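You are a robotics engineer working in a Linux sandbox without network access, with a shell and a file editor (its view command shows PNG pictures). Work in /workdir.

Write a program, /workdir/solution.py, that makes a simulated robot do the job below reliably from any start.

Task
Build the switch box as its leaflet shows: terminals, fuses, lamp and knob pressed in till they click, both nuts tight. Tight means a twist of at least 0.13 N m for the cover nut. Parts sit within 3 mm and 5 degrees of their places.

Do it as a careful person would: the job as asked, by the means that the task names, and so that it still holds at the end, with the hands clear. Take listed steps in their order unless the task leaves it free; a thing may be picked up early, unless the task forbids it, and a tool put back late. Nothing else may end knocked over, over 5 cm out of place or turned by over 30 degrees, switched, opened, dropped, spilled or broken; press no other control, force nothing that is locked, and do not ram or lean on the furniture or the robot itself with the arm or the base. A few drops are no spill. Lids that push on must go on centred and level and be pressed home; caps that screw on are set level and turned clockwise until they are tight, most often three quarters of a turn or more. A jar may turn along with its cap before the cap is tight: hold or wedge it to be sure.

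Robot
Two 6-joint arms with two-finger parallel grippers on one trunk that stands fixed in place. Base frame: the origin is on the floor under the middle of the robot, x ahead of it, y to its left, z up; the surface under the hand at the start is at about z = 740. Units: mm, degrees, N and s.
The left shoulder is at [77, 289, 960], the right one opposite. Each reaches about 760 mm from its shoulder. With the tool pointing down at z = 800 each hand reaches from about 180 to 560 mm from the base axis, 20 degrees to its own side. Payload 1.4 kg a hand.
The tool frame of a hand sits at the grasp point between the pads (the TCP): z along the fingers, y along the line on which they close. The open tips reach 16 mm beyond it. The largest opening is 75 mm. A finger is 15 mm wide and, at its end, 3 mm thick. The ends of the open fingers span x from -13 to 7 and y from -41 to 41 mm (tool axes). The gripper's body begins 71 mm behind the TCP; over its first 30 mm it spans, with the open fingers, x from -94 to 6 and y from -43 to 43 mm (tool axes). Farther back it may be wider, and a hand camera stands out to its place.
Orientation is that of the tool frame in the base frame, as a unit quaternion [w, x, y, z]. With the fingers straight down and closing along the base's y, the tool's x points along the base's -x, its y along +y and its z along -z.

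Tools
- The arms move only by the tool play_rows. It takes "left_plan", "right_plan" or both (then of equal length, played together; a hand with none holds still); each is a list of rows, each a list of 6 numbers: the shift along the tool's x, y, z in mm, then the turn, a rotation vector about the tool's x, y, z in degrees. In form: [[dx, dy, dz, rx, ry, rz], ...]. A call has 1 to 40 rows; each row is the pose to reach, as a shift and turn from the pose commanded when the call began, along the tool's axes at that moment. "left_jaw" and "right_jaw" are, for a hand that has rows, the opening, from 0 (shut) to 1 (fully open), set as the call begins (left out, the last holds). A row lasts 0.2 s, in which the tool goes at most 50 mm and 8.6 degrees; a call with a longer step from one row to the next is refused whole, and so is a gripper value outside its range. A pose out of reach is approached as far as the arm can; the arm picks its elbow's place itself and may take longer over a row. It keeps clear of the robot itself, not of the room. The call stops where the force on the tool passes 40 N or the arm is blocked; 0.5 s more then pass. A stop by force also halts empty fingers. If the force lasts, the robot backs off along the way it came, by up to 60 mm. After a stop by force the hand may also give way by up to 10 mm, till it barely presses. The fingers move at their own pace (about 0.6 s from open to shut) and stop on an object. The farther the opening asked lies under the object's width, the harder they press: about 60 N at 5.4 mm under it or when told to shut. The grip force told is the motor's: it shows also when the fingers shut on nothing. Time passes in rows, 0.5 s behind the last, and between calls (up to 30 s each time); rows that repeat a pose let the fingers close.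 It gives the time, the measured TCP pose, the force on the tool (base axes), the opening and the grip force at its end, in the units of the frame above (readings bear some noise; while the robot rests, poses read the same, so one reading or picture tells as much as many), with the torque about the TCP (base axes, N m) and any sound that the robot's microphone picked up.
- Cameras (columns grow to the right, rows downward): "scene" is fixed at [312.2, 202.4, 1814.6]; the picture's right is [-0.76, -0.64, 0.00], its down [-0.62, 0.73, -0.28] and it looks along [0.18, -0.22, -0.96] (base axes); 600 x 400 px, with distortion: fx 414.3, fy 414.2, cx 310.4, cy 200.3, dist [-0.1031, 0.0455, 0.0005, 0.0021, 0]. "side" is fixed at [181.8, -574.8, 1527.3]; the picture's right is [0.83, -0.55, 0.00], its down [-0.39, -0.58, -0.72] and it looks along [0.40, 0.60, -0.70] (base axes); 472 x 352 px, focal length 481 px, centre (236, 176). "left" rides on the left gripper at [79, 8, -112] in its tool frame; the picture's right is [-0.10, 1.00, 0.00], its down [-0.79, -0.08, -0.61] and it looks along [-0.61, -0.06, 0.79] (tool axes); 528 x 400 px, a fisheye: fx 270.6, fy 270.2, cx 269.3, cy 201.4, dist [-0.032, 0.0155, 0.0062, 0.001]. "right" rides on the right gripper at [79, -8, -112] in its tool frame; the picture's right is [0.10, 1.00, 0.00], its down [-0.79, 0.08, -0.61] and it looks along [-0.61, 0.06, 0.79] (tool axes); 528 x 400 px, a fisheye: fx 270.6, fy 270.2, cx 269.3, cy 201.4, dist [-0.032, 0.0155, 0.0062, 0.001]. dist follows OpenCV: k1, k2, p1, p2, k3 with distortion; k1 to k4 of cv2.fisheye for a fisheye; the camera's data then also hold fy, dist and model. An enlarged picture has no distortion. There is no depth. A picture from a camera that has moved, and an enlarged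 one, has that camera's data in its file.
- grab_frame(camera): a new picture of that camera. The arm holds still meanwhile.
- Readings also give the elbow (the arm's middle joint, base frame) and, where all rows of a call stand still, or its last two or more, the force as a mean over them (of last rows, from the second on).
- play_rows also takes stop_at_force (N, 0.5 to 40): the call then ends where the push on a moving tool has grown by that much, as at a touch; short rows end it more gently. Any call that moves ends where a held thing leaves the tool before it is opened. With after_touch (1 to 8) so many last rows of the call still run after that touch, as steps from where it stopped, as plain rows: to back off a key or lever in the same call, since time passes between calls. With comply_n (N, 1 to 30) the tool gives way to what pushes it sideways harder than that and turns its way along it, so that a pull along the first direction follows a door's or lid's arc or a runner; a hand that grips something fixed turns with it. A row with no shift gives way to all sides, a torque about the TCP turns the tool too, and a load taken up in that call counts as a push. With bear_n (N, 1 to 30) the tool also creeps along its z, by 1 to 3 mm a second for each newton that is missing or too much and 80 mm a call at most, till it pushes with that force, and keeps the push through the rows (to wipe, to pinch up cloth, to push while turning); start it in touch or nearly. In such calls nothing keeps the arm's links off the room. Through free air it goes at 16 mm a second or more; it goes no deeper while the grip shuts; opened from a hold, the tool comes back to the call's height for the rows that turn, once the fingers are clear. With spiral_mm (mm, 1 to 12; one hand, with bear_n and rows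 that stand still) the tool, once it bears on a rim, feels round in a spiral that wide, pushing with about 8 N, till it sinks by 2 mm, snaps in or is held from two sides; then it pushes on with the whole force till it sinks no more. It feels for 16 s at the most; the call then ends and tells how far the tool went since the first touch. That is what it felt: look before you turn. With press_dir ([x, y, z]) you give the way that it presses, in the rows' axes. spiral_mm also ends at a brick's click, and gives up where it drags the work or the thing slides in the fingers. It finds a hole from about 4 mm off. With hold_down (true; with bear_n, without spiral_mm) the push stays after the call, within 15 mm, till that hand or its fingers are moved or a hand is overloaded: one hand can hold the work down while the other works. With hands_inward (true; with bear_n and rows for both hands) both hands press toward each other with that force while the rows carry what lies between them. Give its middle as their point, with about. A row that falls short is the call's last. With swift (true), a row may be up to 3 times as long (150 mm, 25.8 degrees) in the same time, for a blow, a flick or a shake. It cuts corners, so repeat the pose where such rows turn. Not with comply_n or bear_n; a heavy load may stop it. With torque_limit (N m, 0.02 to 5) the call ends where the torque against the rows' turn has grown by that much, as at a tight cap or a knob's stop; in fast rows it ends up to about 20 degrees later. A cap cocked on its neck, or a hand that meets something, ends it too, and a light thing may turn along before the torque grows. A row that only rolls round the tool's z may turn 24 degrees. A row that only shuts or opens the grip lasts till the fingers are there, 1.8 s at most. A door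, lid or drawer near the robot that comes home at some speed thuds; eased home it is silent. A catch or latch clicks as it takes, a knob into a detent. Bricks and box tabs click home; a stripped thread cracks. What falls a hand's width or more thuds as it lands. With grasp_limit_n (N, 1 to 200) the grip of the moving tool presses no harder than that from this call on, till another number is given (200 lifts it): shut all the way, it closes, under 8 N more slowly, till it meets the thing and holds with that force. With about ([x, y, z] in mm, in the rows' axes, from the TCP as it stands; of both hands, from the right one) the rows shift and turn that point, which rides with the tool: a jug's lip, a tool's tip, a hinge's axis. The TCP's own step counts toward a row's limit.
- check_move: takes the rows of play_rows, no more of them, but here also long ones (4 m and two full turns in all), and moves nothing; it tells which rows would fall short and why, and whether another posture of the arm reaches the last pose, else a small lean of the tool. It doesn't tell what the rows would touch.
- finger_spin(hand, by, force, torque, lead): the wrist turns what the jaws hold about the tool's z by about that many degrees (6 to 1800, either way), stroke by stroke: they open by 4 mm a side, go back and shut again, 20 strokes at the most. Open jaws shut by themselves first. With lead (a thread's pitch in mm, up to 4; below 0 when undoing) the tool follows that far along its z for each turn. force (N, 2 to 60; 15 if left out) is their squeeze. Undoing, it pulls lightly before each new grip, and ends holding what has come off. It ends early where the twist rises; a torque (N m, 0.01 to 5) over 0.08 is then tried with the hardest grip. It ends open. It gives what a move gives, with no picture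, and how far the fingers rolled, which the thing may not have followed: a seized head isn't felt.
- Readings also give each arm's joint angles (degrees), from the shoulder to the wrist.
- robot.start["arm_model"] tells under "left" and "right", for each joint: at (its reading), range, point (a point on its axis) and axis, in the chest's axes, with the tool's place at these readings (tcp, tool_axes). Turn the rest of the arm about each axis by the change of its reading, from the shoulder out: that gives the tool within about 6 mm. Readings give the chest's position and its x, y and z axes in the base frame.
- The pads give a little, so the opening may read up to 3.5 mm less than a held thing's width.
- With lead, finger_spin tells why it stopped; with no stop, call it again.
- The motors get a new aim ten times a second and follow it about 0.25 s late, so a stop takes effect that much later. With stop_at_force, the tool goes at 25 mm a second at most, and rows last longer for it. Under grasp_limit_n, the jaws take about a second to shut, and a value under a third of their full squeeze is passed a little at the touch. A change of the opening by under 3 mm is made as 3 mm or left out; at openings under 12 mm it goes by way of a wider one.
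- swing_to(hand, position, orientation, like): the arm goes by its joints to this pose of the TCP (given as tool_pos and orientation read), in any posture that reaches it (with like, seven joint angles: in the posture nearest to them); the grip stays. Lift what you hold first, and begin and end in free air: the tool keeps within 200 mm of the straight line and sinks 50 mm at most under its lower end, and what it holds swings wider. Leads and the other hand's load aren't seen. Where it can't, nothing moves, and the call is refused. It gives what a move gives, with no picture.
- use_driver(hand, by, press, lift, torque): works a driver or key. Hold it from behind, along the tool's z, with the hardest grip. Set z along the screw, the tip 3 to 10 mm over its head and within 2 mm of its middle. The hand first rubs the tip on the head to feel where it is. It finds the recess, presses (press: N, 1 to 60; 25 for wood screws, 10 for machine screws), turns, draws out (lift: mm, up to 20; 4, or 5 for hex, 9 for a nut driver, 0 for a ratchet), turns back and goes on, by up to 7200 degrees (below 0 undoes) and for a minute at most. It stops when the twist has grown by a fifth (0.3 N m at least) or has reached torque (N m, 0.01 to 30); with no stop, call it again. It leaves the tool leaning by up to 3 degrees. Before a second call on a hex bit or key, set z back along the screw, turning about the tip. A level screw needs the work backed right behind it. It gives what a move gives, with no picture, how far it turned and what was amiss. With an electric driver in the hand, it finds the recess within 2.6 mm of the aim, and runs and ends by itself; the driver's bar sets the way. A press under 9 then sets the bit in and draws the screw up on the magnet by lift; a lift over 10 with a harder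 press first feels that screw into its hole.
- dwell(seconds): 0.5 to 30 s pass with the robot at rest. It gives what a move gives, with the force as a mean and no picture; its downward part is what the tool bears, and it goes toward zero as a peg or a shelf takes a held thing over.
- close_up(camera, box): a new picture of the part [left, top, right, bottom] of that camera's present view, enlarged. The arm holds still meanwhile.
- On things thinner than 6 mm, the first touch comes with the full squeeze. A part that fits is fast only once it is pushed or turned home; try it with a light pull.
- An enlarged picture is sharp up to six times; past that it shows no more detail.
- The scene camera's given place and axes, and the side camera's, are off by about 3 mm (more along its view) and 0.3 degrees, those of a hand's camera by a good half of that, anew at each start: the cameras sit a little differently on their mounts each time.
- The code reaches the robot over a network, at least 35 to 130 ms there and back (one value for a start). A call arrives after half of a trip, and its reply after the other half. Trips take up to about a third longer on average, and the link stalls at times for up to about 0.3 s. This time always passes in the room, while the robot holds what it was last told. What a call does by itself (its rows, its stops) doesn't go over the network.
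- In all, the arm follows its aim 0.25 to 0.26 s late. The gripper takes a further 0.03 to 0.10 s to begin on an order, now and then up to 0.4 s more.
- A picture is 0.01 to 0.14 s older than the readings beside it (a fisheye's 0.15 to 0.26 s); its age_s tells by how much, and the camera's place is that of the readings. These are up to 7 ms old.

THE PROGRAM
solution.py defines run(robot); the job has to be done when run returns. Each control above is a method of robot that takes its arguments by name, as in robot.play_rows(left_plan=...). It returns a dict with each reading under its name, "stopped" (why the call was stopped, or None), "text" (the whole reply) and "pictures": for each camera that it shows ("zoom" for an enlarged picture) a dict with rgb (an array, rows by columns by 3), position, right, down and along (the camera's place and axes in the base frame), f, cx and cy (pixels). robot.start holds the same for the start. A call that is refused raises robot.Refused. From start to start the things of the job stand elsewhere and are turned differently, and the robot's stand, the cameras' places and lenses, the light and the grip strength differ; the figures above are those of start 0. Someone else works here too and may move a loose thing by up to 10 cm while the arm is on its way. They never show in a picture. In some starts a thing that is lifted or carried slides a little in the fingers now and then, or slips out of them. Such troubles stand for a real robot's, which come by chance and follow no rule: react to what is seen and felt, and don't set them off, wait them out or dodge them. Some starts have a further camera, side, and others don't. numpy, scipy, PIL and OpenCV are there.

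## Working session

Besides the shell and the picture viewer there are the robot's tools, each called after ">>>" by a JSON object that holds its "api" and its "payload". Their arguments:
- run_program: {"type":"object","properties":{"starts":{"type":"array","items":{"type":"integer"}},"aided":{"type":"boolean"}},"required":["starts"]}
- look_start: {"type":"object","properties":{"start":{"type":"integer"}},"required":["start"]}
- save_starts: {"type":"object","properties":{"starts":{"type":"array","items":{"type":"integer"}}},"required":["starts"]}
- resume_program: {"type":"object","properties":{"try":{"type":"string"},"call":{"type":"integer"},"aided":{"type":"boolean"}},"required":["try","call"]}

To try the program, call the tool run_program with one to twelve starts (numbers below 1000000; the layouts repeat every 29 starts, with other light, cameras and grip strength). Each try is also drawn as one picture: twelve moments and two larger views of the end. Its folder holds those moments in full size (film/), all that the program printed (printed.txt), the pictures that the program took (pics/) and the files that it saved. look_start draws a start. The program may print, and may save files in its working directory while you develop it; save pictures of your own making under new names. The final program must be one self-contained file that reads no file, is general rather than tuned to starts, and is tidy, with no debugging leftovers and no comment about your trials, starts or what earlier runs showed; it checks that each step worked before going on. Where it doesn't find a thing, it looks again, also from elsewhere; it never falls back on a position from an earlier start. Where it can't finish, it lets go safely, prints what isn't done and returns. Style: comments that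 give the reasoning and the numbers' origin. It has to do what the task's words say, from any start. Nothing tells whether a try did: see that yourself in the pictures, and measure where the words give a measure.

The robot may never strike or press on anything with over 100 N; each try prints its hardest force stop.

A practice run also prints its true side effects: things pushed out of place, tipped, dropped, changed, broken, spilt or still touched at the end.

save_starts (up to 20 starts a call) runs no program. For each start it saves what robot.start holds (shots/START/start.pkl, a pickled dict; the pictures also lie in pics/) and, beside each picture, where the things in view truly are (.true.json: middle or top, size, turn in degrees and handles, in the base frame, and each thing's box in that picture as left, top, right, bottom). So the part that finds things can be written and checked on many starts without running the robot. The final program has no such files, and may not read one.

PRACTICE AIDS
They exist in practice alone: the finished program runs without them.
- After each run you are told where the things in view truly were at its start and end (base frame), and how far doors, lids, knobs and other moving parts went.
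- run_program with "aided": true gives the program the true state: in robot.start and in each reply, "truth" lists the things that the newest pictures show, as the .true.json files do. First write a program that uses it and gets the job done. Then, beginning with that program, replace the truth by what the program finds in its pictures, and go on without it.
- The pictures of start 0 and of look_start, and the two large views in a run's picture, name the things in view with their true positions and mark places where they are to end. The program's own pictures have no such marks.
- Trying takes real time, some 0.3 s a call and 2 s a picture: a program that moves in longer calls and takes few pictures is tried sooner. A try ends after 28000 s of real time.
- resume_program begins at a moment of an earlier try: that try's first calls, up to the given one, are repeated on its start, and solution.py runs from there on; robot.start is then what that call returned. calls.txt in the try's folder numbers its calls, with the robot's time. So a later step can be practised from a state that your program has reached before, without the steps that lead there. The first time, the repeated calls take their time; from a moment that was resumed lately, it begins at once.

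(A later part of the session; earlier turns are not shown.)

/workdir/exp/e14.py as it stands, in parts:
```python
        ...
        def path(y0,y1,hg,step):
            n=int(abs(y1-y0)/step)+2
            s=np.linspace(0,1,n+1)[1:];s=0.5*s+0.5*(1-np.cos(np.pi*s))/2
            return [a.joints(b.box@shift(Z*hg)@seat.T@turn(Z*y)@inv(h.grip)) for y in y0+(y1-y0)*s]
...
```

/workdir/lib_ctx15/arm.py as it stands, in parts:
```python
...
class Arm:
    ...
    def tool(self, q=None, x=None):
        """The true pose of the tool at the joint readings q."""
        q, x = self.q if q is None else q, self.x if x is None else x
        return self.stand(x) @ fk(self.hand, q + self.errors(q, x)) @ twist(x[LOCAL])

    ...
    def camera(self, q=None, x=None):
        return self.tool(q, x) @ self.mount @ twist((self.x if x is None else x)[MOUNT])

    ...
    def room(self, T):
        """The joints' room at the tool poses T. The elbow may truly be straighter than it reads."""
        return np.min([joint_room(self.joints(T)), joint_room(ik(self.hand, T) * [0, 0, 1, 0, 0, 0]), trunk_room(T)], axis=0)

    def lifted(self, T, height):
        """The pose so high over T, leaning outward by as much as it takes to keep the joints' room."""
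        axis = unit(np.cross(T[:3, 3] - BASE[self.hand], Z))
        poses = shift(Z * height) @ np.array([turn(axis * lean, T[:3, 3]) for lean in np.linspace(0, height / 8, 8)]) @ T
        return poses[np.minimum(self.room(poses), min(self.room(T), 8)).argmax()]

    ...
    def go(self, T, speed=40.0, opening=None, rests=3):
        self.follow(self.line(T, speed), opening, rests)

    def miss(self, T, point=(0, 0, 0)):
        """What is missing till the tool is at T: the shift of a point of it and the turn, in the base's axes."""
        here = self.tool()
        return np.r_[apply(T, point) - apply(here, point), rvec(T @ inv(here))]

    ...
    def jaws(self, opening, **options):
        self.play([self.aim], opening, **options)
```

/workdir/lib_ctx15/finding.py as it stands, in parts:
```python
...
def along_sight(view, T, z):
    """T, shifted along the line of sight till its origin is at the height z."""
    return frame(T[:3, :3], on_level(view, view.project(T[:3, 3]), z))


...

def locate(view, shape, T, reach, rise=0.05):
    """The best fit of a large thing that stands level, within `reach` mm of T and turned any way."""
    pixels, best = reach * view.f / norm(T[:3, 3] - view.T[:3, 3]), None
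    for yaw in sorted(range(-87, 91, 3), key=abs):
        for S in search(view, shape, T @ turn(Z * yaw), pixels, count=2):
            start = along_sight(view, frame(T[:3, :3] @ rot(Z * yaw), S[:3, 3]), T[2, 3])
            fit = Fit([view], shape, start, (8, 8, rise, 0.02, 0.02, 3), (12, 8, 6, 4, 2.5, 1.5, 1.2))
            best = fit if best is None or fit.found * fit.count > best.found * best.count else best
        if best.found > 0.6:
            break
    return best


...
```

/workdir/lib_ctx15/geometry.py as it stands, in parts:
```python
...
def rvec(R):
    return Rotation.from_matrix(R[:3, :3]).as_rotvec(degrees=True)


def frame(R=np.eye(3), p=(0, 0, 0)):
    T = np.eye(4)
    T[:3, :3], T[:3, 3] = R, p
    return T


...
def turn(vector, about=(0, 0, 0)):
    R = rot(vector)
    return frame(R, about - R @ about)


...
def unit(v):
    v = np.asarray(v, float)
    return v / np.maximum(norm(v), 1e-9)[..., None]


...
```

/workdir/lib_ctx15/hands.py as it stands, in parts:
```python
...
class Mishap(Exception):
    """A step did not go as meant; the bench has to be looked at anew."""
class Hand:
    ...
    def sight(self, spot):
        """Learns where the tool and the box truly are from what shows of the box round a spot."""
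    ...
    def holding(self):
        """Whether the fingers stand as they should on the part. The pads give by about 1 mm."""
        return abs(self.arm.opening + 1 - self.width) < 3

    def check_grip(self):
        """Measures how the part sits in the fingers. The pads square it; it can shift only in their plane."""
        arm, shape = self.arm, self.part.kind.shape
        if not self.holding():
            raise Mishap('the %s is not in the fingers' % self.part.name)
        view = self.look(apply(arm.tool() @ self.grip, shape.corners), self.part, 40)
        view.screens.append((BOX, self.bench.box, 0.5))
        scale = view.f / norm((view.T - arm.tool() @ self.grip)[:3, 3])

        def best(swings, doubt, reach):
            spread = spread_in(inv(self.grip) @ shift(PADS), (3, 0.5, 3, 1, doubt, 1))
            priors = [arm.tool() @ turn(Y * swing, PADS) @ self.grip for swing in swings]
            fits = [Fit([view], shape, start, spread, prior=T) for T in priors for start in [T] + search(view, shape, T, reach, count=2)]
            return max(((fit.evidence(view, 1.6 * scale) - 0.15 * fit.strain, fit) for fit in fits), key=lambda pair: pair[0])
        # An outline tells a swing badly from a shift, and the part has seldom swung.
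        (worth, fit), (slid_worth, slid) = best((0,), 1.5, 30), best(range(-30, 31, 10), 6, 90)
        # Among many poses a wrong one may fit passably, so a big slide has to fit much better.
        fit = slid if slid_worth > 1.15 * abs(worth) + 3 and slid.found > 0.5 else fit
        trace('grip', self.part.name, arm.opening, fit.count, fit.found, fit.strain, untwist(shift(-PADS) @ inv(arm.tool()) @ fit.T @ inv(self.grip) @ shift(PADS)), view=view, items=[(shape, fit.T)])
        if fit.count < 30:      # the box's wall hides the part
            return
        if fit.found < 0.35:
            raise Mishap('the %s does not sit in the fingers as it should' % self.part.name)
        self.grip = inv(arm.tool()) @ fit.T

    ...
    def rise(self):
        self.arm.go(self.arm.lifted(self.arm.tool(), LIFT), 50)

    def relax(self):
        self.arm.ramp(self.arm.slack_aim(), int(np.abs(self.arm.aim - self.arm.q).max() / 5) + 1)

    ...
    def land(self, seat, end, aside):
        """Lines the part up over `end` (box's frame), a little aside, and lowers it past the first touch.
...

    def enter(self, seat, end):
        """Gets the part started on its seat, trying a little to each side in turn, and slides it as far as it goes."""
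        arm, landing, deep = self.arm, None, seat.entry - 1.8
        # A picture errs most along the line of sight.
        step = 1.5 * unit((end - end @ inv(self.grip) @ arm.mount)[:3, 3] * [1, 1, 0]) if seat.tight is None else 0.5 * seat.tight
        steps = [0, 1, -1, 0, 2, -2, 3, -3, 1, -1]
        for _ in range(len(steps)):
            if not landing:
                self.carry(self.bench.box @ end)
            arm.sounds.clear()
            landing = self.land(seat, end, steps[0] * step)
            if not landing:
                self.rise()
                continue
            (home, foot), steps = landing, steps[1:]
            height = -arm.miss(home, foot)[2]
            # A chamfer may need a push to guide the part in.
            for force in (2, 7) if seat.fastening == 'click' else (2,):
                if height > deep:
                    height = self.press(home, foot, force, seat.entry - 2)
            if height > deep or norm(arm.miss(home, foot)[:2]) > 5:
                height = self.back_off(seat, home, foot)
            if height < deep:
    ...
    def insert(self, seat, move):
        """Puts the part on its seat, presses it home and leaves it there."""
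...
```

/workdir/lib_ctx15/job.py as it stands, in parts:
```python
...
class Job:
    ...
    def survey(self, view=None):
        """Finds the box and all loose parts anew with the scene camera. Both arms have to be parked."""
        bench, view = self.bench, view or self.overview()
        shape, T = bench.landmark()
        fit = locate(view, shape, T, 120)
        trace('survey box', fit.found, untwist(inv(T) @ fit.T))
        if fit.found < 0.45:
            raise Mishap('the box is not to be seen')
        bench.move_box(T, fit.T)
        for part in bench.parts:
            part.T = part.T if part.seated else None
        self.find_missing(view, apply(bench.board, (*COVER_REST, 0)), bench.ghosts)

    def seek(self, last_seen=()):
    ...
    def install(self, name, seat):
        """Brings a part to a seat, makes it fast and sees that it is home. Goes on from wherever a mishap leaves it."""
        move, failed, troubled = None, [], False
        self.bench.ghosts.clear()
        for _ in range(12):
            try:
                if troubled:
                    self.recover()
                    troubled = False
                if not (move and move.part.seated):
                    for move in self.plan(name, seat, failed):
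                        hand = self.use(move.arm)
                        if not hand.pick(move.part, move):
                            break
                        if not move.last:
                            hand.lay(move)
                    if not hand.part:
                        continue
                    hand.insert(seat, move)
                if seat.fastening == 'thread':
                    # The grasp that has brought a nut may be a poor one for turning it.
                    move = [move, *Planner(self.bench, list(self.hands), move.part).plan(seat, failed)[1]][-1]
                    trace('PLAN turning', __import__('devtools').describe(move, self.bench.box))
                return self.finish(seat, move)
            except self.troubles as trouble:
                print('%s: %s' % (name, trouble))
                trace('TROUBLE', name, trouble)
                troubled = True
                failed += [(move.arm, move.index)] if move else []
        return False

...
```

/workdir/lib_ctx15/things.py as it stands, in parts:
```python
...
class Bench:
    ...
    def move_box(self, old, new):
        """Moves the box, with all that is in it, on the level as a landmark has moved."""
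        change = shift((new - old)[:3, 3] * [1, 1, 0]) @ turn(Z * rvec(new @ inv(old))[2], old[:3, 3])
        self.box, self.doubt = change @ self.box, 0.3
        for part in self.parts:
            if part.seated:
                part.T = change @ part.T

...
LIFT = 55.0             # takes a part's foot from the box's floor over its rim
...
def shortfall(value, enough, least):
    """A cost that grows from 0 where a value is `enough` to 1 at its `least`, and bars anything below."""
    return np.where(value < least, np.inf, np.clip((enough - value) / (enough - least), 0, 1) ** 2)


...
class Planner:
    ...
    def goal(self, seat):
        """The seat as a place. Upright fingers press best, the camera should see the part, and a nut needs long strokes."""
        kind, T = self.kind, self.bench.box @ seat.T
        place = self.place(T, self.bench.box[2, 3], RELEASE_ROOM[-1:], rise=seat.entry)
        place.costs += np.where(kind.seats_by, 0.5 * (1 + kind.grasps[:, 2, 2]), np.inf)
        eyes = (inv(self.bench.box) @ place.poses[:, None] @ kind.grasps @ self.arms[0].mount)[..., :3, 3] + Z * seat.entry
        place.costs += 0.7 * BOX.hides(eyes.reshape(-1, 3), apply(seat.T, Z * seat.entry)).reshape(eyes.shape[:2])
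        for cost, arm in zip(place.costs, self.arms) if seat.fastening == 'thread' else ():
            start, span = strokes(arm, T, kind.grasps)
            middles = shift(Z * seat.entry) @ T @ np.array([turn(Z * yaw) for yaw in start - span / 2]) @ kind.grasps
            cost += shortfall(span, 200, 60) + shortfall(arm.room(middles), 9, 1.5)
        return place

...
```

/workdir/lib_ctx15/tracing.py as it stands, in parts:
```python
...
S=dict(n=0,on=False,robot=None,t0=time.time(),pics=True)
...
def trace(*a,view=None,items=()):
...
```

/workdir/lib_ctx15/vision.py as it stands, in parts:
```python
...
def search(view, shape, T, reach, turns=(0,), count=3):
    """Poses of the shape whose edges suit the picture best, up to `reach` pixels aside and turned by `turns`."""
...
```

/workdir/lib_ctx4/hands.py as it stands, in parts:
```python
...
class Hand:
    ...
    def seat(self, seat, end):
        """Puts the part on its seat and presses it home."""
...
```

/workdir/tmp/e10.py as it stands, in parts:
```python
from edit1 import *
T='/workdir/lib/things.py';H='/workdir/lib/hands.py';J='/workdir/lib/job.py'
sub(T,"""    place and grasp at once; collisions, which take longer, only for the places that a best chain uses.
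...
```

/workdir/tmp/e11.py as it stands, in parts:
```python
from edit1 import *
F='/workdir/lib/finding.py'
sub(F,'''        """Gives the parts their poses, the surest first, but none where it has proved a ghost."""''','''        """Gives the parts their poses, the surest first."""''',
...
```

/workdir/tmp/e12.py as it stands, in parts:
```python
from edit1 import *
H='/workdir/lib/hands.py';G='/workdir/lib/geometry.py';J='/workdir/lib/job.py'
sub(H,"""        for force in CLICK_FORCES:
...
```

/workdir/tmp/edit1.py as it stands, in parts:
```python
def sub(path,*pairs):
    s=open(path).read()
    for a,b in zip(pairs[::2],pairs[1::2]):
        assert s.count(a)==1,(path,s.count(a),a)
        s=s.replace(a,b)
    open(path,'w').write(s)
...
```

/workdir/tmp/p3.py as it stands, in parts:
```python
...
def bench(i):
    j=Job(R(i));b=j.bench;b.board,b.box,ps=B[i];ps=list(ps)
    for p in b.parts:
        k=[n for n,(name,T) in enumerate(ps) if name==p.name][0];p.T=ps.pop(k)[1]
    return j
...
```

View /workdir/tmp/m.png

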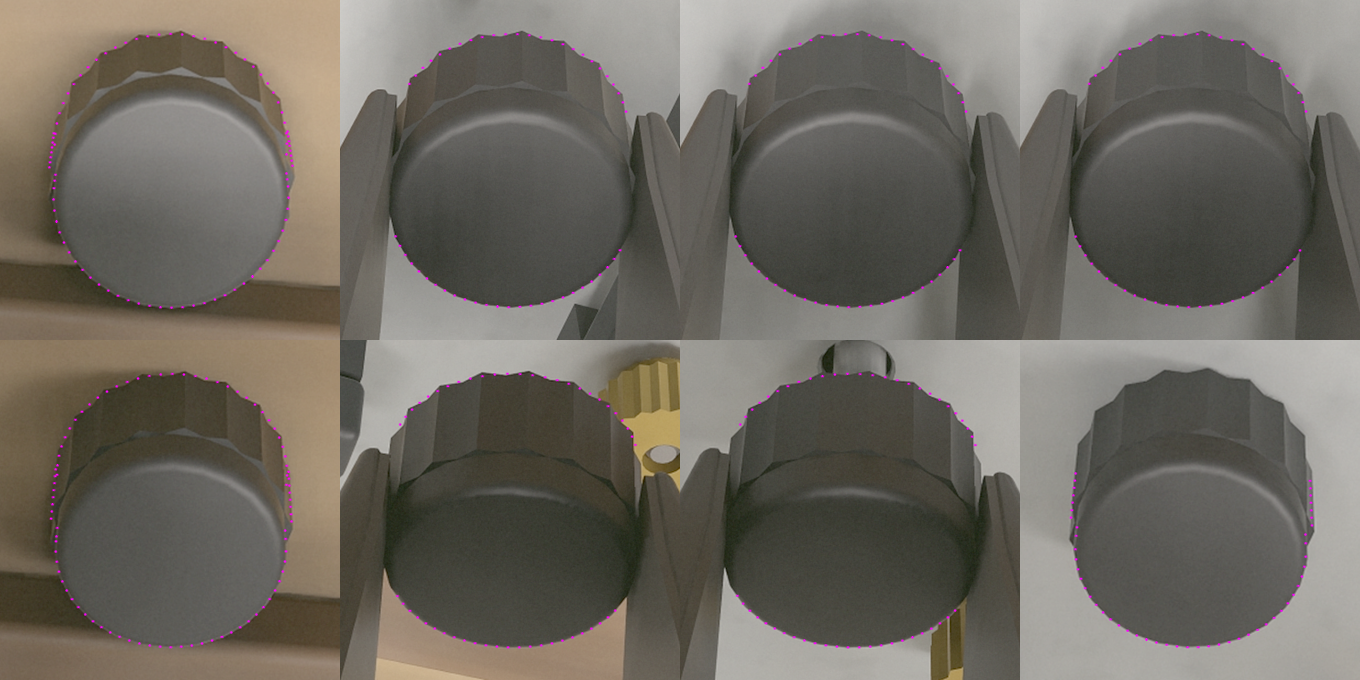

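```bash
cd /workdir; python3 - <<'E'
import re,glob,collections,numpy as np
d=collections.defaultdict(list)
for f in sorted(glob.glob('/workdir/runs/04[345]*/trace.txt')):
    name=None;seq=[]
    for l in open(f):
        m=re.search(r'PLAN (\w+ \w+) [\d.]+',l)
        if m: name=m.group(1);seq=[]
        if '] landed' in l:
            a=re.findall(r'\[([^\]]*)\]',l);seq.append((np.array(a[1].split(),float),np.array(a[2].split(),float),np.array(a[4].split(),float)))
        if ('INSPECT' in l or 'TROUBLE' in l) and seq:
            d[name.split()[-1]].append((f.split('/')[-2],len(seq),'INSPECT' in l,seq[-1]));seq=[]
for k,v in d.items():
    print(k,sorted(collections.Counter((x[1],x[2]) for x in v).items()))
for k in ('knob','lamp','nut'):
  print(k)
  for r,n,ok,(a,m,q) in d[k]: print('  ',r,n,ok,a[:2],m[:3],'j6',q[5])
E
```

```text
terminal [((1, True), 60), ((6, False), 1)]
carrier [((1, True), 34), ((2, True), 2)]
grommet [((1, True), 28), ((2, True), 1), ((3, True), 6), ((4, True), 1), ((8, False), 1)]
panel [((1, True), 17), ((6, True), 1)]
nut [((1, True), 24), ((2, True), 8), ((3, True), 2), ((4, True), 2), ((6, False), 1)]
knob [((1, True), 16), ((3, True), 1), ((10, False), 2)]
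lamp [((1, True), 16)]
knob
   043_start116 3 True [-0.68 -1.34] [ 0.26  1.58 -9.01] j6 12.3
   043_start119 1 True [-0.  0.] [-0.1  -0.23 -5.38] j6 107.9
   043_start121 1 True [-0.  0.] [ 0.44  0.01 -8.56] j6 106.5
   043_start122 1 True [0. 0.] [ 0.69  1.03 -5.08] j6 -2.6
   043_start124 1 True [-0. -0.] [ 0.67 -0.82 -4.68] j6 -100.4
   043_start127 1 True [0. 0.] [ 0.78 -0.41 -6.85] j6 62.1
   043_start128 1 True [-0.  0.] [ 0.32 -0.29 -4.88] j6 92.7
   043_start130 1 True [0. 0.] [ 1.34 -0.42 -2.01] j6 104.0
   044_start128 1 True [-0.  0.] [ 0.62  0.33 -5.23] j6 94.6
   044_start131 1 True [0. 0.] [ 0.55  0.62 -2.69] j6 3.4
   044_start134 1 True [0. 0.] [ 0.69 -0.49 -2.3 ] j6 32.4
   044_start135 1 True [0. 0.] [ 0.73  0.11 -4.05] j6 104.8
   045_start118 10 False [-0.62  1.37] [  0.22  -1.53 -10.31] j6 -96.19
   045_start118 1 True [ 0. -0.] [ 0.69  1.41 -5.98] j6 107.39
   045_start136 1 True [0. 0.] [-0.49 -0.1  -8.16] j6 -26.3
   045_start138 1 True [0. 0.] [ 1.21 -0.24 -2.05] j6 68.8
   045_start139 1 True [0. 0.] [ 1.19  0.13 -1.36] j6 102.9
   045_start141 10 False [-0.51  1.41] [ -0.29  -0.94 -10.37] j6 -101.7
   045_start141 1 True [0. 0.] [ 1.17  0.93 -5.1 ] j6 -14.7
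lamp
   043_start116 1 True [ 0. -0.] [ 0.84  0.56 -8.85] j6 -102.5
   043_start119 1 True [ 0. -0.] [ 1.87  0.45 -8.57] j6 -97.89
   043_start121 1 True [ 0. -0.] [  1.31   0.4  -11.09] j6 -100.4
   043_start122 1 True [0. 0.] [ -0.13   0.3  -11.99] j6 -24.7
   043_start124 1 True [ 0. -0.] [ 2.01  0.74 -8.67] j6 -105.4
   043_start127 1 True [0. 0.] [ 0.29 -0.23 -9.85] j6 10.8
   043_start130 1 True [0. 0.] [  0.96   0.14 -14.59] j6 8.3
   044_start128 1 True [ 0. -0.] [  1.38   0.76 -10.49] j6 -105.2
   044_start131 1 True [ 0. -0.] [ 1.26  0.97 -9.48] j6 -103.8
   044_start134 1 True [0. 0.] [  0.61   0.53 -13.81] j6 -10.4
   044_start135 1 True [ 0. -0.] [  0.89   0.82 -11.15] j6 -99.79
   045_start118 1 True [ 0. -0.] [  1.26   0.68 -10.49] j6 -89.29
   045_start136 1 True [-0.  0.] [  0.84   0.92 -10.55] j6 108.7
   045_start138 1 True [0. 0.] [  0.6   -0.29 -12.81] j6 5.1
   045_start139 1 True [0. 0.] [  0.78   0.74 -13.16] j6 4.2
   045_start141 1 True [ 0. -0.] [  0.31   0.59 -10.52] j6 -106.5
nut
   043_start116 2 True [ 1.36 -0.64] [ 0.45  0.12 -7.62] j6 -1.3
   043_start116 1 True [0. 0.] [  0.39   0.04 -12.84] j6 -0.0
   043_start119 2 True [ 1.24 -0.84] [-0.32  0.54 -7.77] j6 -0.7
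   043_start119 2 True [1.36 0.62] [ 0.23 -0.27 -6.69] j6 1.5
   043_start121 2 True [ 1.29 -0.77] [ -0.85   0.56 -12.24] j6 3.4
   043_start121 1 True [0. 0.] [-0.07 -0.   -8.3 ] j6 1.3
   043_start122 1 True [ 0. -0.] [ 1.03 -0.29 -6.12] j6 0.8
   043_start122 3 True [ 0. -0.] [  0.41  -0.38 -10.97] j6 0.1
   043_start124 1 True [ 0. -0.] [-0.04 -0.45 -8.57] j6 0.0
   043_start124 1 True [0. 0.] [ 0.02  0.34 -8.58] j6 -1.7
   043_start127 1 True [ 0. -0.] [ 1.5  -0.65 -6.92] j6 -2.1
   043_start127 1 True [ 0. -0.] [ 0.33 -0.19 -9.2 ] j6 -4.2
   043_start128 6 False [-3.63 -2.66] [  3.85   2.81 -13.72] j6 3.9
   043_start128 4 True [ 2.43 -1.76] [-0.34 -0.19 -6.13] j6 3.9
   043_start128 1 True [0. 0.] [ 0.65  0.15 -9.05] j6 -1.5
   043_start130 1 True [ 0. -0.] [ 0.58 -0.08 -6.2 ] j6 -1.5
   043_start130 2 True [ 1.26 -0.82] [-0.21 -0.19 -8.55] j6 0.3
   044_start128 1 True [0. 0.] [ -0.11  -0.12 -10.92] j6 2.1
   044_start128 3 True [-1.41 -0.51] [ 1.82  0.51 -6.74] j6 -0.6
   044_start131 1 True [ 0. -0.] [ 0.72 -0.79 -9.44] j6 -1.4
   044_start131 1 True [0. 0.] [ 0.59  0.21 -9.86] j6 2.6
   044_start134 1 True [ 0. -0.] [ 1.29 -0.25 -9.27] j6 0.7
   044_start134 1 True [ 0. -0.] [ 0.43 -0.52 -8.96] j6 1.6
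   044_start135 1 True [ 0. -0.] [ 0.67 -0.51 -8.46] j6 1.5
   044_start135 2 True [1.21 0.89] [-0.42  0.1  -9.09] j6 2.0
   045_start118 2 True [ 1.21 -0.89] [-0.22  0.72 -9.43] j6 -1.4
   045_start118 4 True [0. 0.] [ 1.96  1.17 -8.95] j6 0.7
   045_start136 1 True [ 0. -0.] [  0.87  -0.44 -10.71] j6 3.4
   045_start136 1 True [0. 0.] [  0.45   0.05 -13.04] j6 -1.0
   045_start138 1 True [ 0. -0.] [ 1.5  -0.11 -6.9 ] j6 0.4
   045_start138 1 True [ 0. -0.] [  0.48  -0.31 -10.17] j6 -0.6
   045_start139 1 True [ 0. -0.] [  0.42  -0.08 -10.22] j6 1.2
   045_start139 1 True [ 0. -0.] [-0.37 -0.13 -8.46] j6 -0.5
   045_start141 1 True [0. 0.] [ 1.42  0.7  -6.28] j6 2.9
   045_start141 1 True [0. 0.] [ 1.34  0.86 -6.77] j6 -2.1
   045_start144 1 True [ 0. -0.] [ 1.29 -0.11 -6.94] j6 1.6
   045_start144 2 True [ 1.44 -0.41] [ -0.36  -0.06 -10.83] j6 13.3
```

```bash
cd /workdir; cat > tmp/e15a.py <<'E'
import sys;sys.path.insert(0,'/workdir/tmp')
from edit1 import *
sub('lib/hands.py',
'''        arm, landing, deep = self.arm, None, seat.entry - 1.8
        # A picture errs most along the line of sight.
        step = 1.5 * unit((end - end @ inv(self.grip) @ arm.mount)[:3, 3] * [1, 1, 0]) if seat.tight is None else 0.5 * seat.tight
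        steps = [0, 1, -1, 0, 2, -2, 3, -3, 1, -1]
        for _ in range(len(steps)):
''','''        arm, landing, deep, asides = self.arm, None, seat.entry - 1.8, self.asides(seat, end)
        for _ in range(len(asides)):
''',
'self.land(seat, end, steps[0] * step)','self.land(seat, end, asides[0])',
'(home, foot), steps = landing, steps[1:]','(home, foot), asides = landing, asides[1:]',
'''    def enter(self, seat, end):
''','''    def asides(self, seat, end):
        """How far aside to try the part, in turn. A picture errs most along the line of sight."""
        if seat.tight is not None:
            return [0.5 * k * seat.tight for k in (0, 1, -1, 0, 2, -2, 3, -3, 1, -1)]
        along = 1.5 * unit((end - end @ inv(self.grip) @ self.arm.mount)[:3, 3] * [1, 1, 0])
        steps = [(0, 0), (1, 0), (-1, 0), (0, 1), (0, -1), (0, 0), (2, 0), (1, 1), (-1, -1), (1, -1), (-1, 1), (-2, 0)]
        return steps @ np.array([along, np.cross(Z, along)])

    def enter(self, seat, end):
''',
'''        if not self.holding():
            arm.jaws(opening)
            raise Mishap('the fingers miss the %s' % part.name)
        self.part, self.taken_at, part.T, part.misses = part, T, None, 0
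        arm.load = kind.weight, self.grip[:3, 3]
        self.rise()
        return True
''','''        if not (self.holding() and self.comes_up(kind.weight)):
            arm.load = 0, None
            self.relax()
            arm.jaws(opening)
            raise Mishap('the fingers do not get the %s' % part.name)
        self.part, self.taken_at, part.T, part.misses = part, T, None, 0
        arm.go(arm.lifted(T, LIFT), 50)
        return True

    def comes_up(self, weight):
        """Whether a short lift, which pulls with a few N at most, shows that the fingers have caught nothing fixed."""
        arm = self.arm
        arm.load, raised = (weight, self.grip[:3, 3]), arm.lifted(arm.tool(), 20)
        arm.go(raised, 50, rests=1)
        trace('comes up', arm.miss(raised), arm.force)
        return arm.miss(raised)[2] < 12
''')
sub('lib/finding.py',
'''def locate(view, shape, T, reach, rise=0.05):
''','''def level_fit(view, shape, T, rise=0.05):
    """The fit of a large thing that stands level within about 10 mm of T."""
    return Fit([view], shape, T, (8, 8, rise, 0.02, 0.02, 3), (12, 8, 6, 4, 2.5, 1.5, 1.2))


def locate(view, shape, T, reach, rise=0.05):
''',
'''            start = along_sight(view, frame(T[:3, :3] @ rot(Z * yaw), S[:3, 3]), T[2, 3])
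            fit = Fit([view], shape, start, (8, 8, rise, 0.02, 0.02, 3), (12, 8, 6, 4, 2.5, 1.5, 1.2))
''','''            fit = level_fit(view, shape, along_sight(view, frame(T[:3, :3] @ rot(Z * yaw), S[:3, 3]), T[2, 3]), rise)
''')
sub('lib/job.py',
'''        """Finds the box and all loose parts anew with the scene camera. Both arms have to be parked."""''',
'''        """Finds the box, the board and all loose parts anew with the scene camera. Both arms have to be parked."""''',
'''        bench.move_box(T, fit.T)
''','''        bench.move_box(T, fit.T)
        # Either the board has stayed, or it has taken the box along.
        bench.board = max((level_fit(view, GROUND, start) for start in (bench.board, bench.box)), key=lambda fit: fit.found).T
        trace('survey board', bench.board[:3, 3], rvec(bench.board))
''',
'''        move, failed, troubled = None, [], False
        self.bench.ghosts.clear()
        for _ in range(12):
            try:
''','''        move, troubled, failed_holds, failed_turns = None, False, [], []
        self.bench.ghosts.clear()
        for _ in range(15):
            failed = failed_holds
            try:
''',
'''                    # The grasp that has brought a nut may be a poor one for turning it.
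''','''                    # The grasp that has brought a nut may be a poor one for turning it.
                    failed = failed_turns
''')
sub('lib/things.py',
'''            cost += shortfall(span, 200, 60) + shortfall(arm.room(middles), 9, 1.5)
''','''            # A hand that leans by over 47 degrees sweeps round below the box's rim.
            cost += shortfall(span, 200, 60) + shortfall(arm.room(middles), 9, 1.5) + np.where(kind.grasps[:, 2, 2] > -0.68, np.inf, 0)
''')
E
python3 tmp/e15a.py; cat tmp/p2.py | head -40; grep -n "def install" -A34 lib/job.py
```

```text
"""Plans the whole job offline on the stored benches."""
import sys,time;sys.path.insert(0,'/workdir/lib')
from devtools import *
from job import *
import tracing
B=pickle.load(open('/workdir/tmp/benches.pkl','rb'))
def shove(self,part,a,b):
    d=(b-a)[:3,3];part.shoves+=1;part.T=shift(unit(d)*(norm(d)-45))@part.T
Hand.shove=shove;Hand.park=lambda s:0
class R(FakeRobot): Refused=KeyError
for i in [int(a) for a in sys.argv[1:] if a.isdigit()] or range(29):
    j=Job(R(i));b=j.bench
    if i in B: b.board,b.box,ps=B[i]
    else: tb=truth_bench(truth_of(i));b.board=b.box=tb.box;ps=[(p.name,p.T) for p in tb.parts]
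    ps=list(ps)
    for p in b.parts:
        k=[n for n,(name,T) in enumerate(ps) if name==p.name][0];p.T=ps.pop(k)[1]
    out=[];tot=0;t0=time.time()
    for p,seat in j.steps:
        t=time.time()
        pl=None
        for _ in range(4):
            try: pl=j.plan(p.name,seat,[]);break
            except Mishap as e: out.append(f'  {e}')
        if not pl: continue
        tot+=len(pl);worst=max(max(m.costs[0],m.costs[1]-(0 if not m.last else .6)) for m in pl)
        extra=''
        if seat.fastening=='thread': e=j.hands[pl[-1].arm].stroke_ends(seat,pl[-1]);extra=f' stroke {e[0]-e[1]:.0f}'
        if '-v' in sys.argv or len(pl)>3 or worst>0.9 or extra and e[0]-e[1]<100: out.append(f"   {p.name[:8]} {time.time()-t:.1f}s "+' | '.join(describe(m,b.box) for m in pl)+extra)
        q=pl[0].part;q.T=b.box@seat.T;q.seated=True
    print(i,'moves',tot,f'{time.time()-t0:.0f}s',*['\n'+o for o in out],flush=True)
145:    def install(self, name, seat):
146-        """Brings a part to a seat, makes it fast and sees that it is home. Goes on from wherever a mishap leaves it."""
147-        move, troubled, failed_holds, failed_turns = None, False, [], []
148-        self.bench.ghosts.clear()
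149-        for _ in range(15):
150-            failed = failed_holds
151-            try:
152-                if troubled:
153-                    self.recover()
154-                    troubled = False
155-                if not (move and move.part.seated):
156-                    for move in self.plan(name, seat, failed):
157-                        hand = self.use(move.arm)
158-                        if not hand.pick(move.part, move):
159-                            break
160-                        if not move.last:
161-                            hand.lay(move)
162-                    if not hand.part:
163-                        continue
164-                    hand.insert(seat, move)
165-                if seat.fastening == 'thread':
166-                    # The grasp that has brought a nut may be a poor one for turning it.
167-                    failed = failed_turns
168-                    move = [move, *Planner(self.bench, list(self.hands), move.part).plan(seat, failed)[1]][-1]
169-                    trace('PLAN turning', __import__('devtools').describe(move, self.bench.box))
170-                return self.finish(seat, move)
171-            except self.troubles as trouble:
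172-                print('%s: %s' % (name, trouble))
173-                trace('TROUBLE', name, trouble)
174-                troubled = True
175-                failed += [(move.arm, move.index)] if move else []
176-        return False
177-
178-    def finish(self, seat, move):
179-        """Works on a seated part till it is fast and a picture shows it home. Returns whether the job can go on."""
```

```bash
cd /workdir; (python3 tmp/p2.py $(seq 0 14) > tmp/p2a.txt 2>&1 &) ; python3 tmp/p2.py $(seq 15 28) > tmp/p2b.txt 2>&1; sleep 20; cat tmp/p2a.txt tmp/p2b.txt | cut -c1-220
```

```text
0 moves 18 18s
1 moves 18 24s
2 moves 20 19s 
   green te 2.3s r w40 d1.5 CD50>BD40 (1.0,0.0)@-91,110,14 | r w40 d7.0 BD10>BD10 (0.0,0.0)
3 moves 15 14s
4 moves 20 23s
5 moves 17 23s
6 moves 18 17s
7 moves 19 20s 
   cable gr 0.6s l w13 d1.5 CD40>CD40 (5.4,0.1)
8 moves 19 18s 
   blue ter 2.2s r w40 d1.5 CD45>BD45 (1.0,0.0)@-131,-69,14 | l w40 d1.5 CD40>CD40 (0.0,0.1) 
   grey ter 2.2s r w40 d1.5 CD45>BD45 (1.1,0.0)@-131,-69,14 | l w40 d1.5 CD25>CD25 (0.0,0.4)
9 moves 20 25s 
  the grey terminal had to be shoved into the open
10 moves 22 20s
11 moves 17 16s
12 moves 19 27s
13 moves 19 27s 
  the grey terminal had to be shoved into the open
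14 moves 19 19s
15 moves 17 17s
16 moves 19 29s 
  the grey terminal had to be shoved into the open 
   fuse car 0.8s r w42 d1.5 CD40>CD40 (1.0,0.0)@-130,-211,9 | r w42 d1.5 BD35>CD55 (0.0,1.5)
17 moves 25 28s 
   cover nu 7.9s l w21 d1.5 CD0>CD0 (0.0,0.0)@-130,-50,7 | l w21 d1.5 BD35>CD55 (0.3,0.0)@-70,150,11 | l w21 d7.0 BD0>CD0 (0.0,0.0)@-130,-50,11 | l w21 d1.5 CD55>BD35 (0.0,0.0)@-130,-130,7 | r w21 d4.0 CD20>CD20 (0.0,0.3
18 moves 19 18s
19 moves 19 15s
20 moves 21 36s
21 moves 18 20s
22 moves 16 13s 
   fuse car 1.5s r w42 d4.0 CD0>CD0 (0.0,0.0)@-130,-290,9 | r w42 d1.5 BD35>CD55 (0.0,1.5)
23 moves 18 20s 
   fuse car 1.1s r w18 d1.5 CD35>CD35 (0.0,0.0)@-130,-290,9 | r w42 d1.5 BD35>CD55 (0.0,1.7)
24 moves 21 25s 
   cover nu 7.6s r w21 d1.5 BD35>CD55 (0.3,0.0)@-31,-190,11 | r w21 d7.0 CD0>BD0 (0.0,0.0)@-31,-190,11 | r w21 d1.5 CD55>BD35 (0.0,0.0)@-131,-211,7 | r w21 d4.0 CD15>CD15 (0.0,0.0) stroke 160
25 moves 21 23s
26 moves 18 18s 
   cover nu 1.0s r w21 d1.5 CD35>CD35 (0.0,0.5) stroke 96
27 moves 22 24s 
  the grey terminal had to be shoved into the open 
   fuse car 1.5s r w18 d1.5 CD35>CD35 (1.1,0.0)@-70,-169,9 | r w42 d1.5 CD50>BD40 (0.0,0.1)@35,-234,16 | r w18 d1.5 CD30>CD30 (0.0,0.3)
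28 moves 19 22s 
   grey ter 1.8s r w40 d1.5 CD45>BD45 (1.0,0.0)@-131,-50,14 | l w40 d1.5 CD25>CD25 (0.0,0.4)
```

```bash
cd /workdir; rm -rf snap; cp -r lib snap; cp exp/dev.py solution.py; python3 -c "
import sys;sys.path.insert(0,'/workdir/snap');import job;print('ok')"
```

```text
ok
```

>>> {"api": "run_program", "payload": {"starts": [144,149,152,162,169,172]}}

```text
start 144: the program ran to its end; ended at 1347 s after 672 calls; force stops 0; side effects: none; picture: runs/046_start144/film.png
truly, at the start (base frame, mm): cable grommet middle [419.0, 164.0, 765.0], turned -141.0 degrees; cable grommet middle [429.0, 263.0, 765.0], turned -95.0 degrees; cover panel middle [606.0, 245.0, 776.0], turned -90.0 degrees; grey terminal middle [628.0, -145.0, 759.0], turned -120.0 degrees; blue terminal middle [528.0, -188.0, 759.0], turned 99.0 degrees; green terminal middle [388.0, -172.0, 759.0], turned -146.0 degrees; fuse carrier middle [328.0, -174.0, 749.0], turned -153.0 degrees; cover nut middle [488.0, 341.0, 759.0], turned 174.0 degrees; fuse carrier middle [585.0, -204.0, 761.0], turned -151.0 degrees; cover nut middle [391.0, -121.0, 759.0], turned 47.0 degrees; pilot lamp middle [556.0, -275.0, 768.0], turned 90.0 degrees; fluted knob middle [442.0, -168.0, 760.0], turned 157.0 degrees; switch box middle [521.0, 20.0, 781.0], turned -90.0 degrees; assembly board middle [521.0, 20.0, 752.0], turned -90.0 degrees
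truly, at the end (base frame, mm): cable grommet middle [490.0, 111.0, 781.0], turned -90.0 degrees; cable grommet middle [489.0, -70.0, 781.0], turned -90.0 degrees; cover panel middle [519.0, 20.0, 806.0], turned -90.0 degrees; grey terminal middle [536.0, 71.0, 771.0], turned 89.0 degrees; blue terminal middle [536.0, 54.0, 771.0], turned 90.0 degrees; green terminal middle [536.0, 37.0, 771.0], turned 90.0 degrees; fuse carrier middle [535.0, -25.0, 774.0], turned -90.0 degrees; cover nut middle [520.0, 97.0, 803.0], turned -136.0 degrees; fuse carrier middle [535.0, 5.0, 774.0], turned -90.0 degrees; cover nut middle [519.0, -55.0, 803.0], turned -52.0 degrees; pilot lamp middle [483.0, -20.0, 796.0], turned 119.0 degrees; fluted knob middle [484.0, 61.0, 804.0], turned 82.0 degrees; ear defenders middle [100.0, -850.0, 1001.0], turned 170.0 degrees; safety goggles middle [-100.0, -750.0, 997.0], turned -170.0 degrees; folded work shirt middle [490.0, 546.0, 769.0], turned -89.0 degrees; top tool cabinet drawer middle [-100.0, -717.0, 872.0], slid to 0.0 (shut 0.0, open 375.0)
truly, parts that move: top tool cabinet drawer slides from 0 (shut) to 375 (open) mm: 0 at the start, 0 to 0 on the way, 0 at the end
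blue terminal: the blue terminal is not where it was
The switch box is built.

start 149: the program ran to its end; ended at 1440 s after 694 calls; force stops 0; side effects: none; picture: runs/046_start149/film.png
truly, at the start (base frame, mm): cable grommet middle [433.0, 115.0, 765.0], turned 141.0 degrees; cable grommet middle [484.0, 311.0, 765.0], turned -60.0 degrees; cover panel middle [606.0, 295.0, 776.0], turned -90.0 degrees; grey terminal middle [624.0, -101.0, 759.0], turned -156.0 degrees; blue terminal middle [332.0, -158.0, 747.0], turned 170.0 degrees; green terminal middle [433.0, -144.0, 759.0], turned 75.0 degrees; fuse carrier middle [556.0, -105.0, 768.0], turned -90.0 degrees; cover nut middle [389.0, 342.0, 759.0], turned -80.0 degrees; fuse carrier middle [491.0, -138.0, 761.0], turned 89.0 degrees; cover nut middle [345.0, -87.0, 751.0], turned 86.0 degrees; pilot lamp middle [556.0, -225.0, 768.0], turned 90.0 degrees; fluted knob middle [381.0, -160.0, 760.0], turned -9.0 degrees; switch box middle [521.0, 70.0, 781.0], turned -90.0 degrees; assembly board middle [521.0, 70.0, 752.0], turned -90.0 degrees
truly, at the end (base frame, mm): cable grommet middle [491.0, 162.0, 781.0], turned 90.0 degrees; cable grommet middle [492.0, -18.0, 781.0], turned -90.0 degrees; cover panel middle [521.0, 71.0, 806.0], turned -90.0 degrees; grey terminal middle [537.0, 122.0, 771.0], turned 90.0 degrees; blue terminal middle [537.0, 105.0, 771.0], turned -90.0 degrees; green terminal middle [537.0, 88.0, 771.0], turned 91.0 degrees; fuse carrier middle [537.0, 56.0, 774.0], turned -90.0 degrees; cover nut middle [521.0, 148.0, 803.0], turned -66.0 degrees; fuse carrier middle [537.0, 26.0, 774.0], turned -90.0 degrees; cover nut middle [522.0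, -4.0, 803.0], turned -140.0 degrees; pilot lamp middle [485.0, 31.0, 796.0], turned 117.0 degrees; fluted knob middle [485.0, 112.0, 804.0], turned -9.0 degrees; ear defenders middle [100.0, -800.0, 1001.0], turned 170.0 degrees; safety goggles middle [-100.0, -700.0, 997.0], turned -170.0 degrees; top tool cabinet drawer middle [-100.0, -667.0, 872.0], slid to 0.0 (shut 0.0, open 375.0); folded work shirt middle [489.0, 596.0, 769.0], turned -89.0 degrees
truly, parts that move: top tool cabinet drawer slides from 0 (shut) to 375 (open) mm: 0 at the start, 0 to 0 on the way, 0 at the end
The switch box is built.

start 152: the program ran to its end; ended at 1357 s after 680 calls; force stops 0; side effects: none; picture: runs/046_start152/film.png
truly, at the start (base frame, mm): cable grommet middle [420.0, -89.0, 765.0], turned 88.0 degrees; cable grommet middle [610.0, -25.0, 765.0], turned -106.0 degrees; cover panel middle [606.0, 195.0, 776.0], turned -90.0 degrees; grey terminal middle [632.0, -354.0, 759.0], turned 170.0 degrees; blue terminal middle [333.0, -273.0, 747.0], turned -78.0 degrees; green terminal middle [441.0, -193.0, 759.0], turned -173.0 degrees; fuse carrier middle [396.0, -194.0, 761.0], turned 39.0 degrees; cover nut middle [449.0, 274.0, 759.0], turned -145.0 degrees; fuse carrier middle [603.0, -259.0, 761.0], turned 111.0 degrees; cover nut middle [345.0, -189.0, 747.0], turned 87.0 degrees; pilot lamp middle [556.0, -325.0, 768.0], turned 90.0 degrees; fluted knob middle [488.0, -200.0, 760.0], turned 90.0 degrees; switch box middle [521.0, -30.0, 781.0], turned -90.0 degrees; assembly board middle [521.0, -30.0, 752.0], turned -90.0 degrees
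truly, at the end (base frame, mm): cable grommet middle [485.0, -118.0, 781.0], turned 88.0 degrees; cable grommet middle [491.0, 62.0, 781.0], turned -92.0 degrees; cover panel middle [518.0, -29.0, 806.0], turned -92.0 degrees; grey terminal middle [536.0, 20.0, 771.0], turned -92.0 degrees; blue terminal middle [536.0, 3.0, 771.0], turned 88.0 degrees; green terminal middle [535.0, -14.0, 771.0], turned -92.0 degrees; fuse carrier middle [533.0, -46.0, 774.0], turned -92.0 degrees; cover nut middle [521.0, 47.0, 803.0], turned -97.0 degrees; fuse carrier middle [533.0, -76.0, 774.0], turned -92.0 degrees; cover nut middle [516.0, -105.0, 803.0], turned -28.0 degrees; pilot lamp middle [480.0, -68.0, 796.0], turned 126.0 degrees; fluted knob middle [484.0, 12.0, 804.0], turned 72.0 degrees; ear defenders middle [100.0, -900.0, 1001.0], turned 170.0 degrees; folded work shirt middle [490.0, 496.0, 769.0], turned -89.0 degrees; safety goggles middle [-100.0, -800.0, 997.0], turned -170.0 degrees; folded work shirt middle [507.0, 501.0, 749.0], turned -91.0 degrees
cable grommet: the fingers meet something at the cable grommet
cover nut: the cover nut is not where it was
The switch box is built.

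start 162: the program ran to its end; ended at 1503 s after 715 calls; force stops 0; side effects: none; picture: runs/046_start162/film.png
truly, at the start (base frame, mm): cable grommet middle [393.0, 173.0, 765.0], turned -46.0 degrees; cable grommet middle [612.0, 123.0, 765.0], turned 115.0 degrees; cover panel middle [606.0, 245.0, 776.0], turned -90.0 degrees; grey terminal middle [627.0, -273.0, 759.0], turned -139.0 degrees; blue terminal middle [591.0, -129.0, 759.0], turned 60.0 degrees; green terminal middle [360.0, -155.0, 759.0], turned -170.0 degrees; fuse carrier middle [327.0, -227.0, 749.0], turned -141.0 degrees; cover nut middle [424.0, 379.0, 747.0], turned -71.0 degrees; fuse carrier middle [480.0, -147.0, 761.0], turned 157.0 degrees; cover nut middle [410.0, -159.0, 759.0], turned -123.0 degrees; pilot lamp middle [556.0, -275.0, 768.0], turned 90.0 degrees; fluted knob middle [538.0, -122.0, 760.0], turned 164.0 degrees; folded work shirt middle [490.0, 546.0, 769.0], turned -89.0 degrees; folded work shirt middle [507.0, 551.0, 749.0], turned -91.0 degrees; switch box middle [521.0, 20.0, 781.0], turned -90.0 degrees; assembly board middle [521.0, 20.0, 752.0], turned -90.0 degrees
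truly, at the end (base frame, mm): cable grommet middle [488.0, 111.0, 781.0], turned -89.0 degrees; cable grommet middle [490.0, -69.0, 781.0], turned 91.0 degrees; cover panel middle [519.0, 20.0, 806.0], turned -90.0 degrees; grey terminal middle [535.0, 71.0, 771.0], turned 90.0 degrees; blue terminal middle [535.0, 54.0, 771.0], turned 90.0 degrees; green terminal middle [535.0, 37.0, 771.0], turned 90.0 degrees; fuse carrier middle [535.0, -25.0, 774.0], turned -89.0 degrees; cover nut middle [520.0, -55.0, 803.0], turned 129.0 degrees; fuse carrier middle [535.0, 5.0, 774.0], turned -89.0 degrees; cover nut middle [518.0, 97.0, 803.0], turned -129.0 degrees; pilot lamp middle [483.0, -20.0, 796.0], turned 120.0 degrees; fluted knob middle [483.0, 61.0, 804.0], turned 105.0 degrees; ear defenders middle [100.0, -850.0, 1001.0], turned 170.0 degrees; safety goggles middle [-100.0, -750.0, 997.0], turned -170.0 degrees; folded work shirt middle [490.0, 546.0, 769.0], turned -89.0 degrees; top tool cabinet drawer middle [-100.0, -717.0, 872.0], slid to 0.0 (shut 0.0, open 375.0)
truly, parts that move: top tool cabinet drawer slides from 0 (shut) to 375 (open) mm: 0 at the start, 0 to 0 on the way, 0 at the end
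The switch box is built.

start 169: the program ran to its end; ended at 1418 s after 721 calls; force stops 0; side effects: none; picture: runs/046_start169/film.png
truly, at the start (base frame, mm): cable grommet middle [397.0, 162.0, 765.0], turned -127.0 degrees; cable grommet middle [371.0, -40.0, 765.0], turned 118.0 degrees; cover panel middle [606.0, 195.0, 776.0], turned -90.0 degrees; grey terminal middle [622.0, -301.0, 759.0], turned 133.0 degrees; blue terminal middle [331.0, -180.0, 747.0], turned 136.0 degrees; green terminal middle [511.0, -192.0, 759.0], turned 99.0 degrees; fuse carrier middle [622.0, -220.0, 761.0], turned 70.0 degrees; cover nut middle [438.0, 292.0, 759.0], turned 176.0 degrees; fuse carrier middle [443.0, -226.0, 761.0], turned 91.0 degrees; cover nut middle [322.0, -260.0, 747.0], turned 72.0 degrees; pilot lamp middle [556.0, -325.0, 768.0], turned 90.0 degrees; fluted knob middle [451.0, -177.0, 760.0], turned -180.0 degrees; switch box middle [521.0, -30.0, 781.0], turned -90.0 degrees; assembly board middle [521.0, -30.0, 752.0], turned -90.0 degrees
truly, at the end (base frame, mm): cable grommet middle [491.0, 61.0, 781.0], turned -91.0 degrees; cable grommet middle [489.0, -119.0, 781.0], turned 89.0 degrees; cover panel middle [520.0, -29.0, 806.0], turned -91.0 degrees; grey terminal middle [537.0, 21.0, 771.0], turned -91.0 degrees; blue terminal middle [537.0, 4.0, 771.0], turned -91.0 degrees; green terminal middle [537.0, -13.0, 771.0], turned -91.0 degrees; fuse carrier middle [536.0, -45.0, 774.0], turned -91.0 degrees; cover nut middle [522.0, 47.0, 803.0], turned 44.0 degrees; fuse carrier middle [536.0, -75.0, 774.0], turned -91.0 degrees; cover nut middle [520.0, -105.0, 803.0], turned -8.0 degrees; pilot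 lamp middle [483.0, -69.0, 796.0], turned 104.0 degrees; fluted knob middle [485.0, 11.0, 804.0], turned -31.0 degrees; folded work shirt middle [490.0, 496.0, 769.0], turned -89.0 degrees; ear defenders middle [100.0, -900.0, 1001.0], turned 170.0 degrees; folded work shirt middle [507.0, 501.0, 749.0], turned -91.0 degrees; safety goggles middle [-100.0, -800.0, 997.0], turned -170.0 degrees
cover nut: the cover nut is not where it was
The switch box is built.

start 172: the program ran to its end; ended at 1539 s after 785 calls; force stops 0; side effects: none; picture: runs/046_start172/film.png
truly, at the start (base frame, mm): cable grommet middle [335.0, 53.0, 746.0], turned 47.0 degrees; cable grommet middle [517.0, 290.0, 765.0], turned -14.0 degrees; cover panel middle [606.0, 295.0, 776.0], turned -90.0 degrees; grey terminal middle [645.0, -81.0, 759.0], turned 138.0 degrees; blue terminal middle [324.0, -150.0, 747.0], turned -128.0 degrees; green terminal middle [471.0, -142.0, 759.0], turned -159.0 degrees; fuse carrier middle [544.0, -76.0, 761.0], turned 89.0 degrees; cover nut middle [457.0, 353.0, 759.0], turned 106.0 degrees; fuse carrier middle [602.0, -169.0, 761.0], turned 34.0 degrees; cover nut middle [365.0, -80.0, 759.0], turned -105.0 degrees; pilot lamp middle [556.0, -225.0, 768.0], turned 90.0 degrees; fluted knob middle [415.0, -166.0, 760.0], turned 5.0 degrees; switch box middle [521.0, 70.0, 781.0], turned -90.0 degrees; assembly board middle [521.0, 70.0, 752.0], turned -90.0 degrees
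truly, at the end (base frame, mm): cable grommet middle [493.0, -18.0, 781.0], turned -89.0 degrees; cable grommet middle [490.0, 163.0, 781.0], turned -89.0 degrees; cover panel middle [522.0, 72.0, 806.0], turned -90.0 degrees; grey terminal middle [537.0, 123.0, 771.0], turned 90.0 degrees; blue terminal middle [537.0, 106.0, 771.0], turned 91.0 degrees; green terminal middle [538.0, 89.0, 771.0], turned -90.0 degrees; fuse carrier middle [537.0, 57.0, 774.0], turned -89.0 degrees; cover nut middle [521.0, 148.0, 803.0], turned 166.0 degrees; fuse carrier middle [538.0, 27.0, 774.0], turned -89.0 degrees; cover nut middle [522.0, -4.0, 803.0], turned 169.0 degrees; pilot lamp middle [486.0, 32.0, 796.0], turned 71.0 degrees; fluted knob middle [485.0, 112.0, 804.0], turned 126.0 degrees; ear defenders middle [100.0, -800.0, 1001.0], turned 170.0 degrees; safety goggles middle [-100.0, -700.0, 997.0], turned -170.0 degrees; top tool cabinet drawer middle [-100.0, -667.0, 872.0], slid to 0.0 (shut 0.0, open 375.0); folded work shirt middle [490.0, 596.0, 769.0], turned -89.0 degrees
truly, parts that move: top tool cabinet drawer slides from 0 (shut) to 375 (open) mm: 0 at the start, 0 to 0 on the way, 0 at the end
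grey terminal: the grey terminal had to be shoved into the open
The switch box is built.
```

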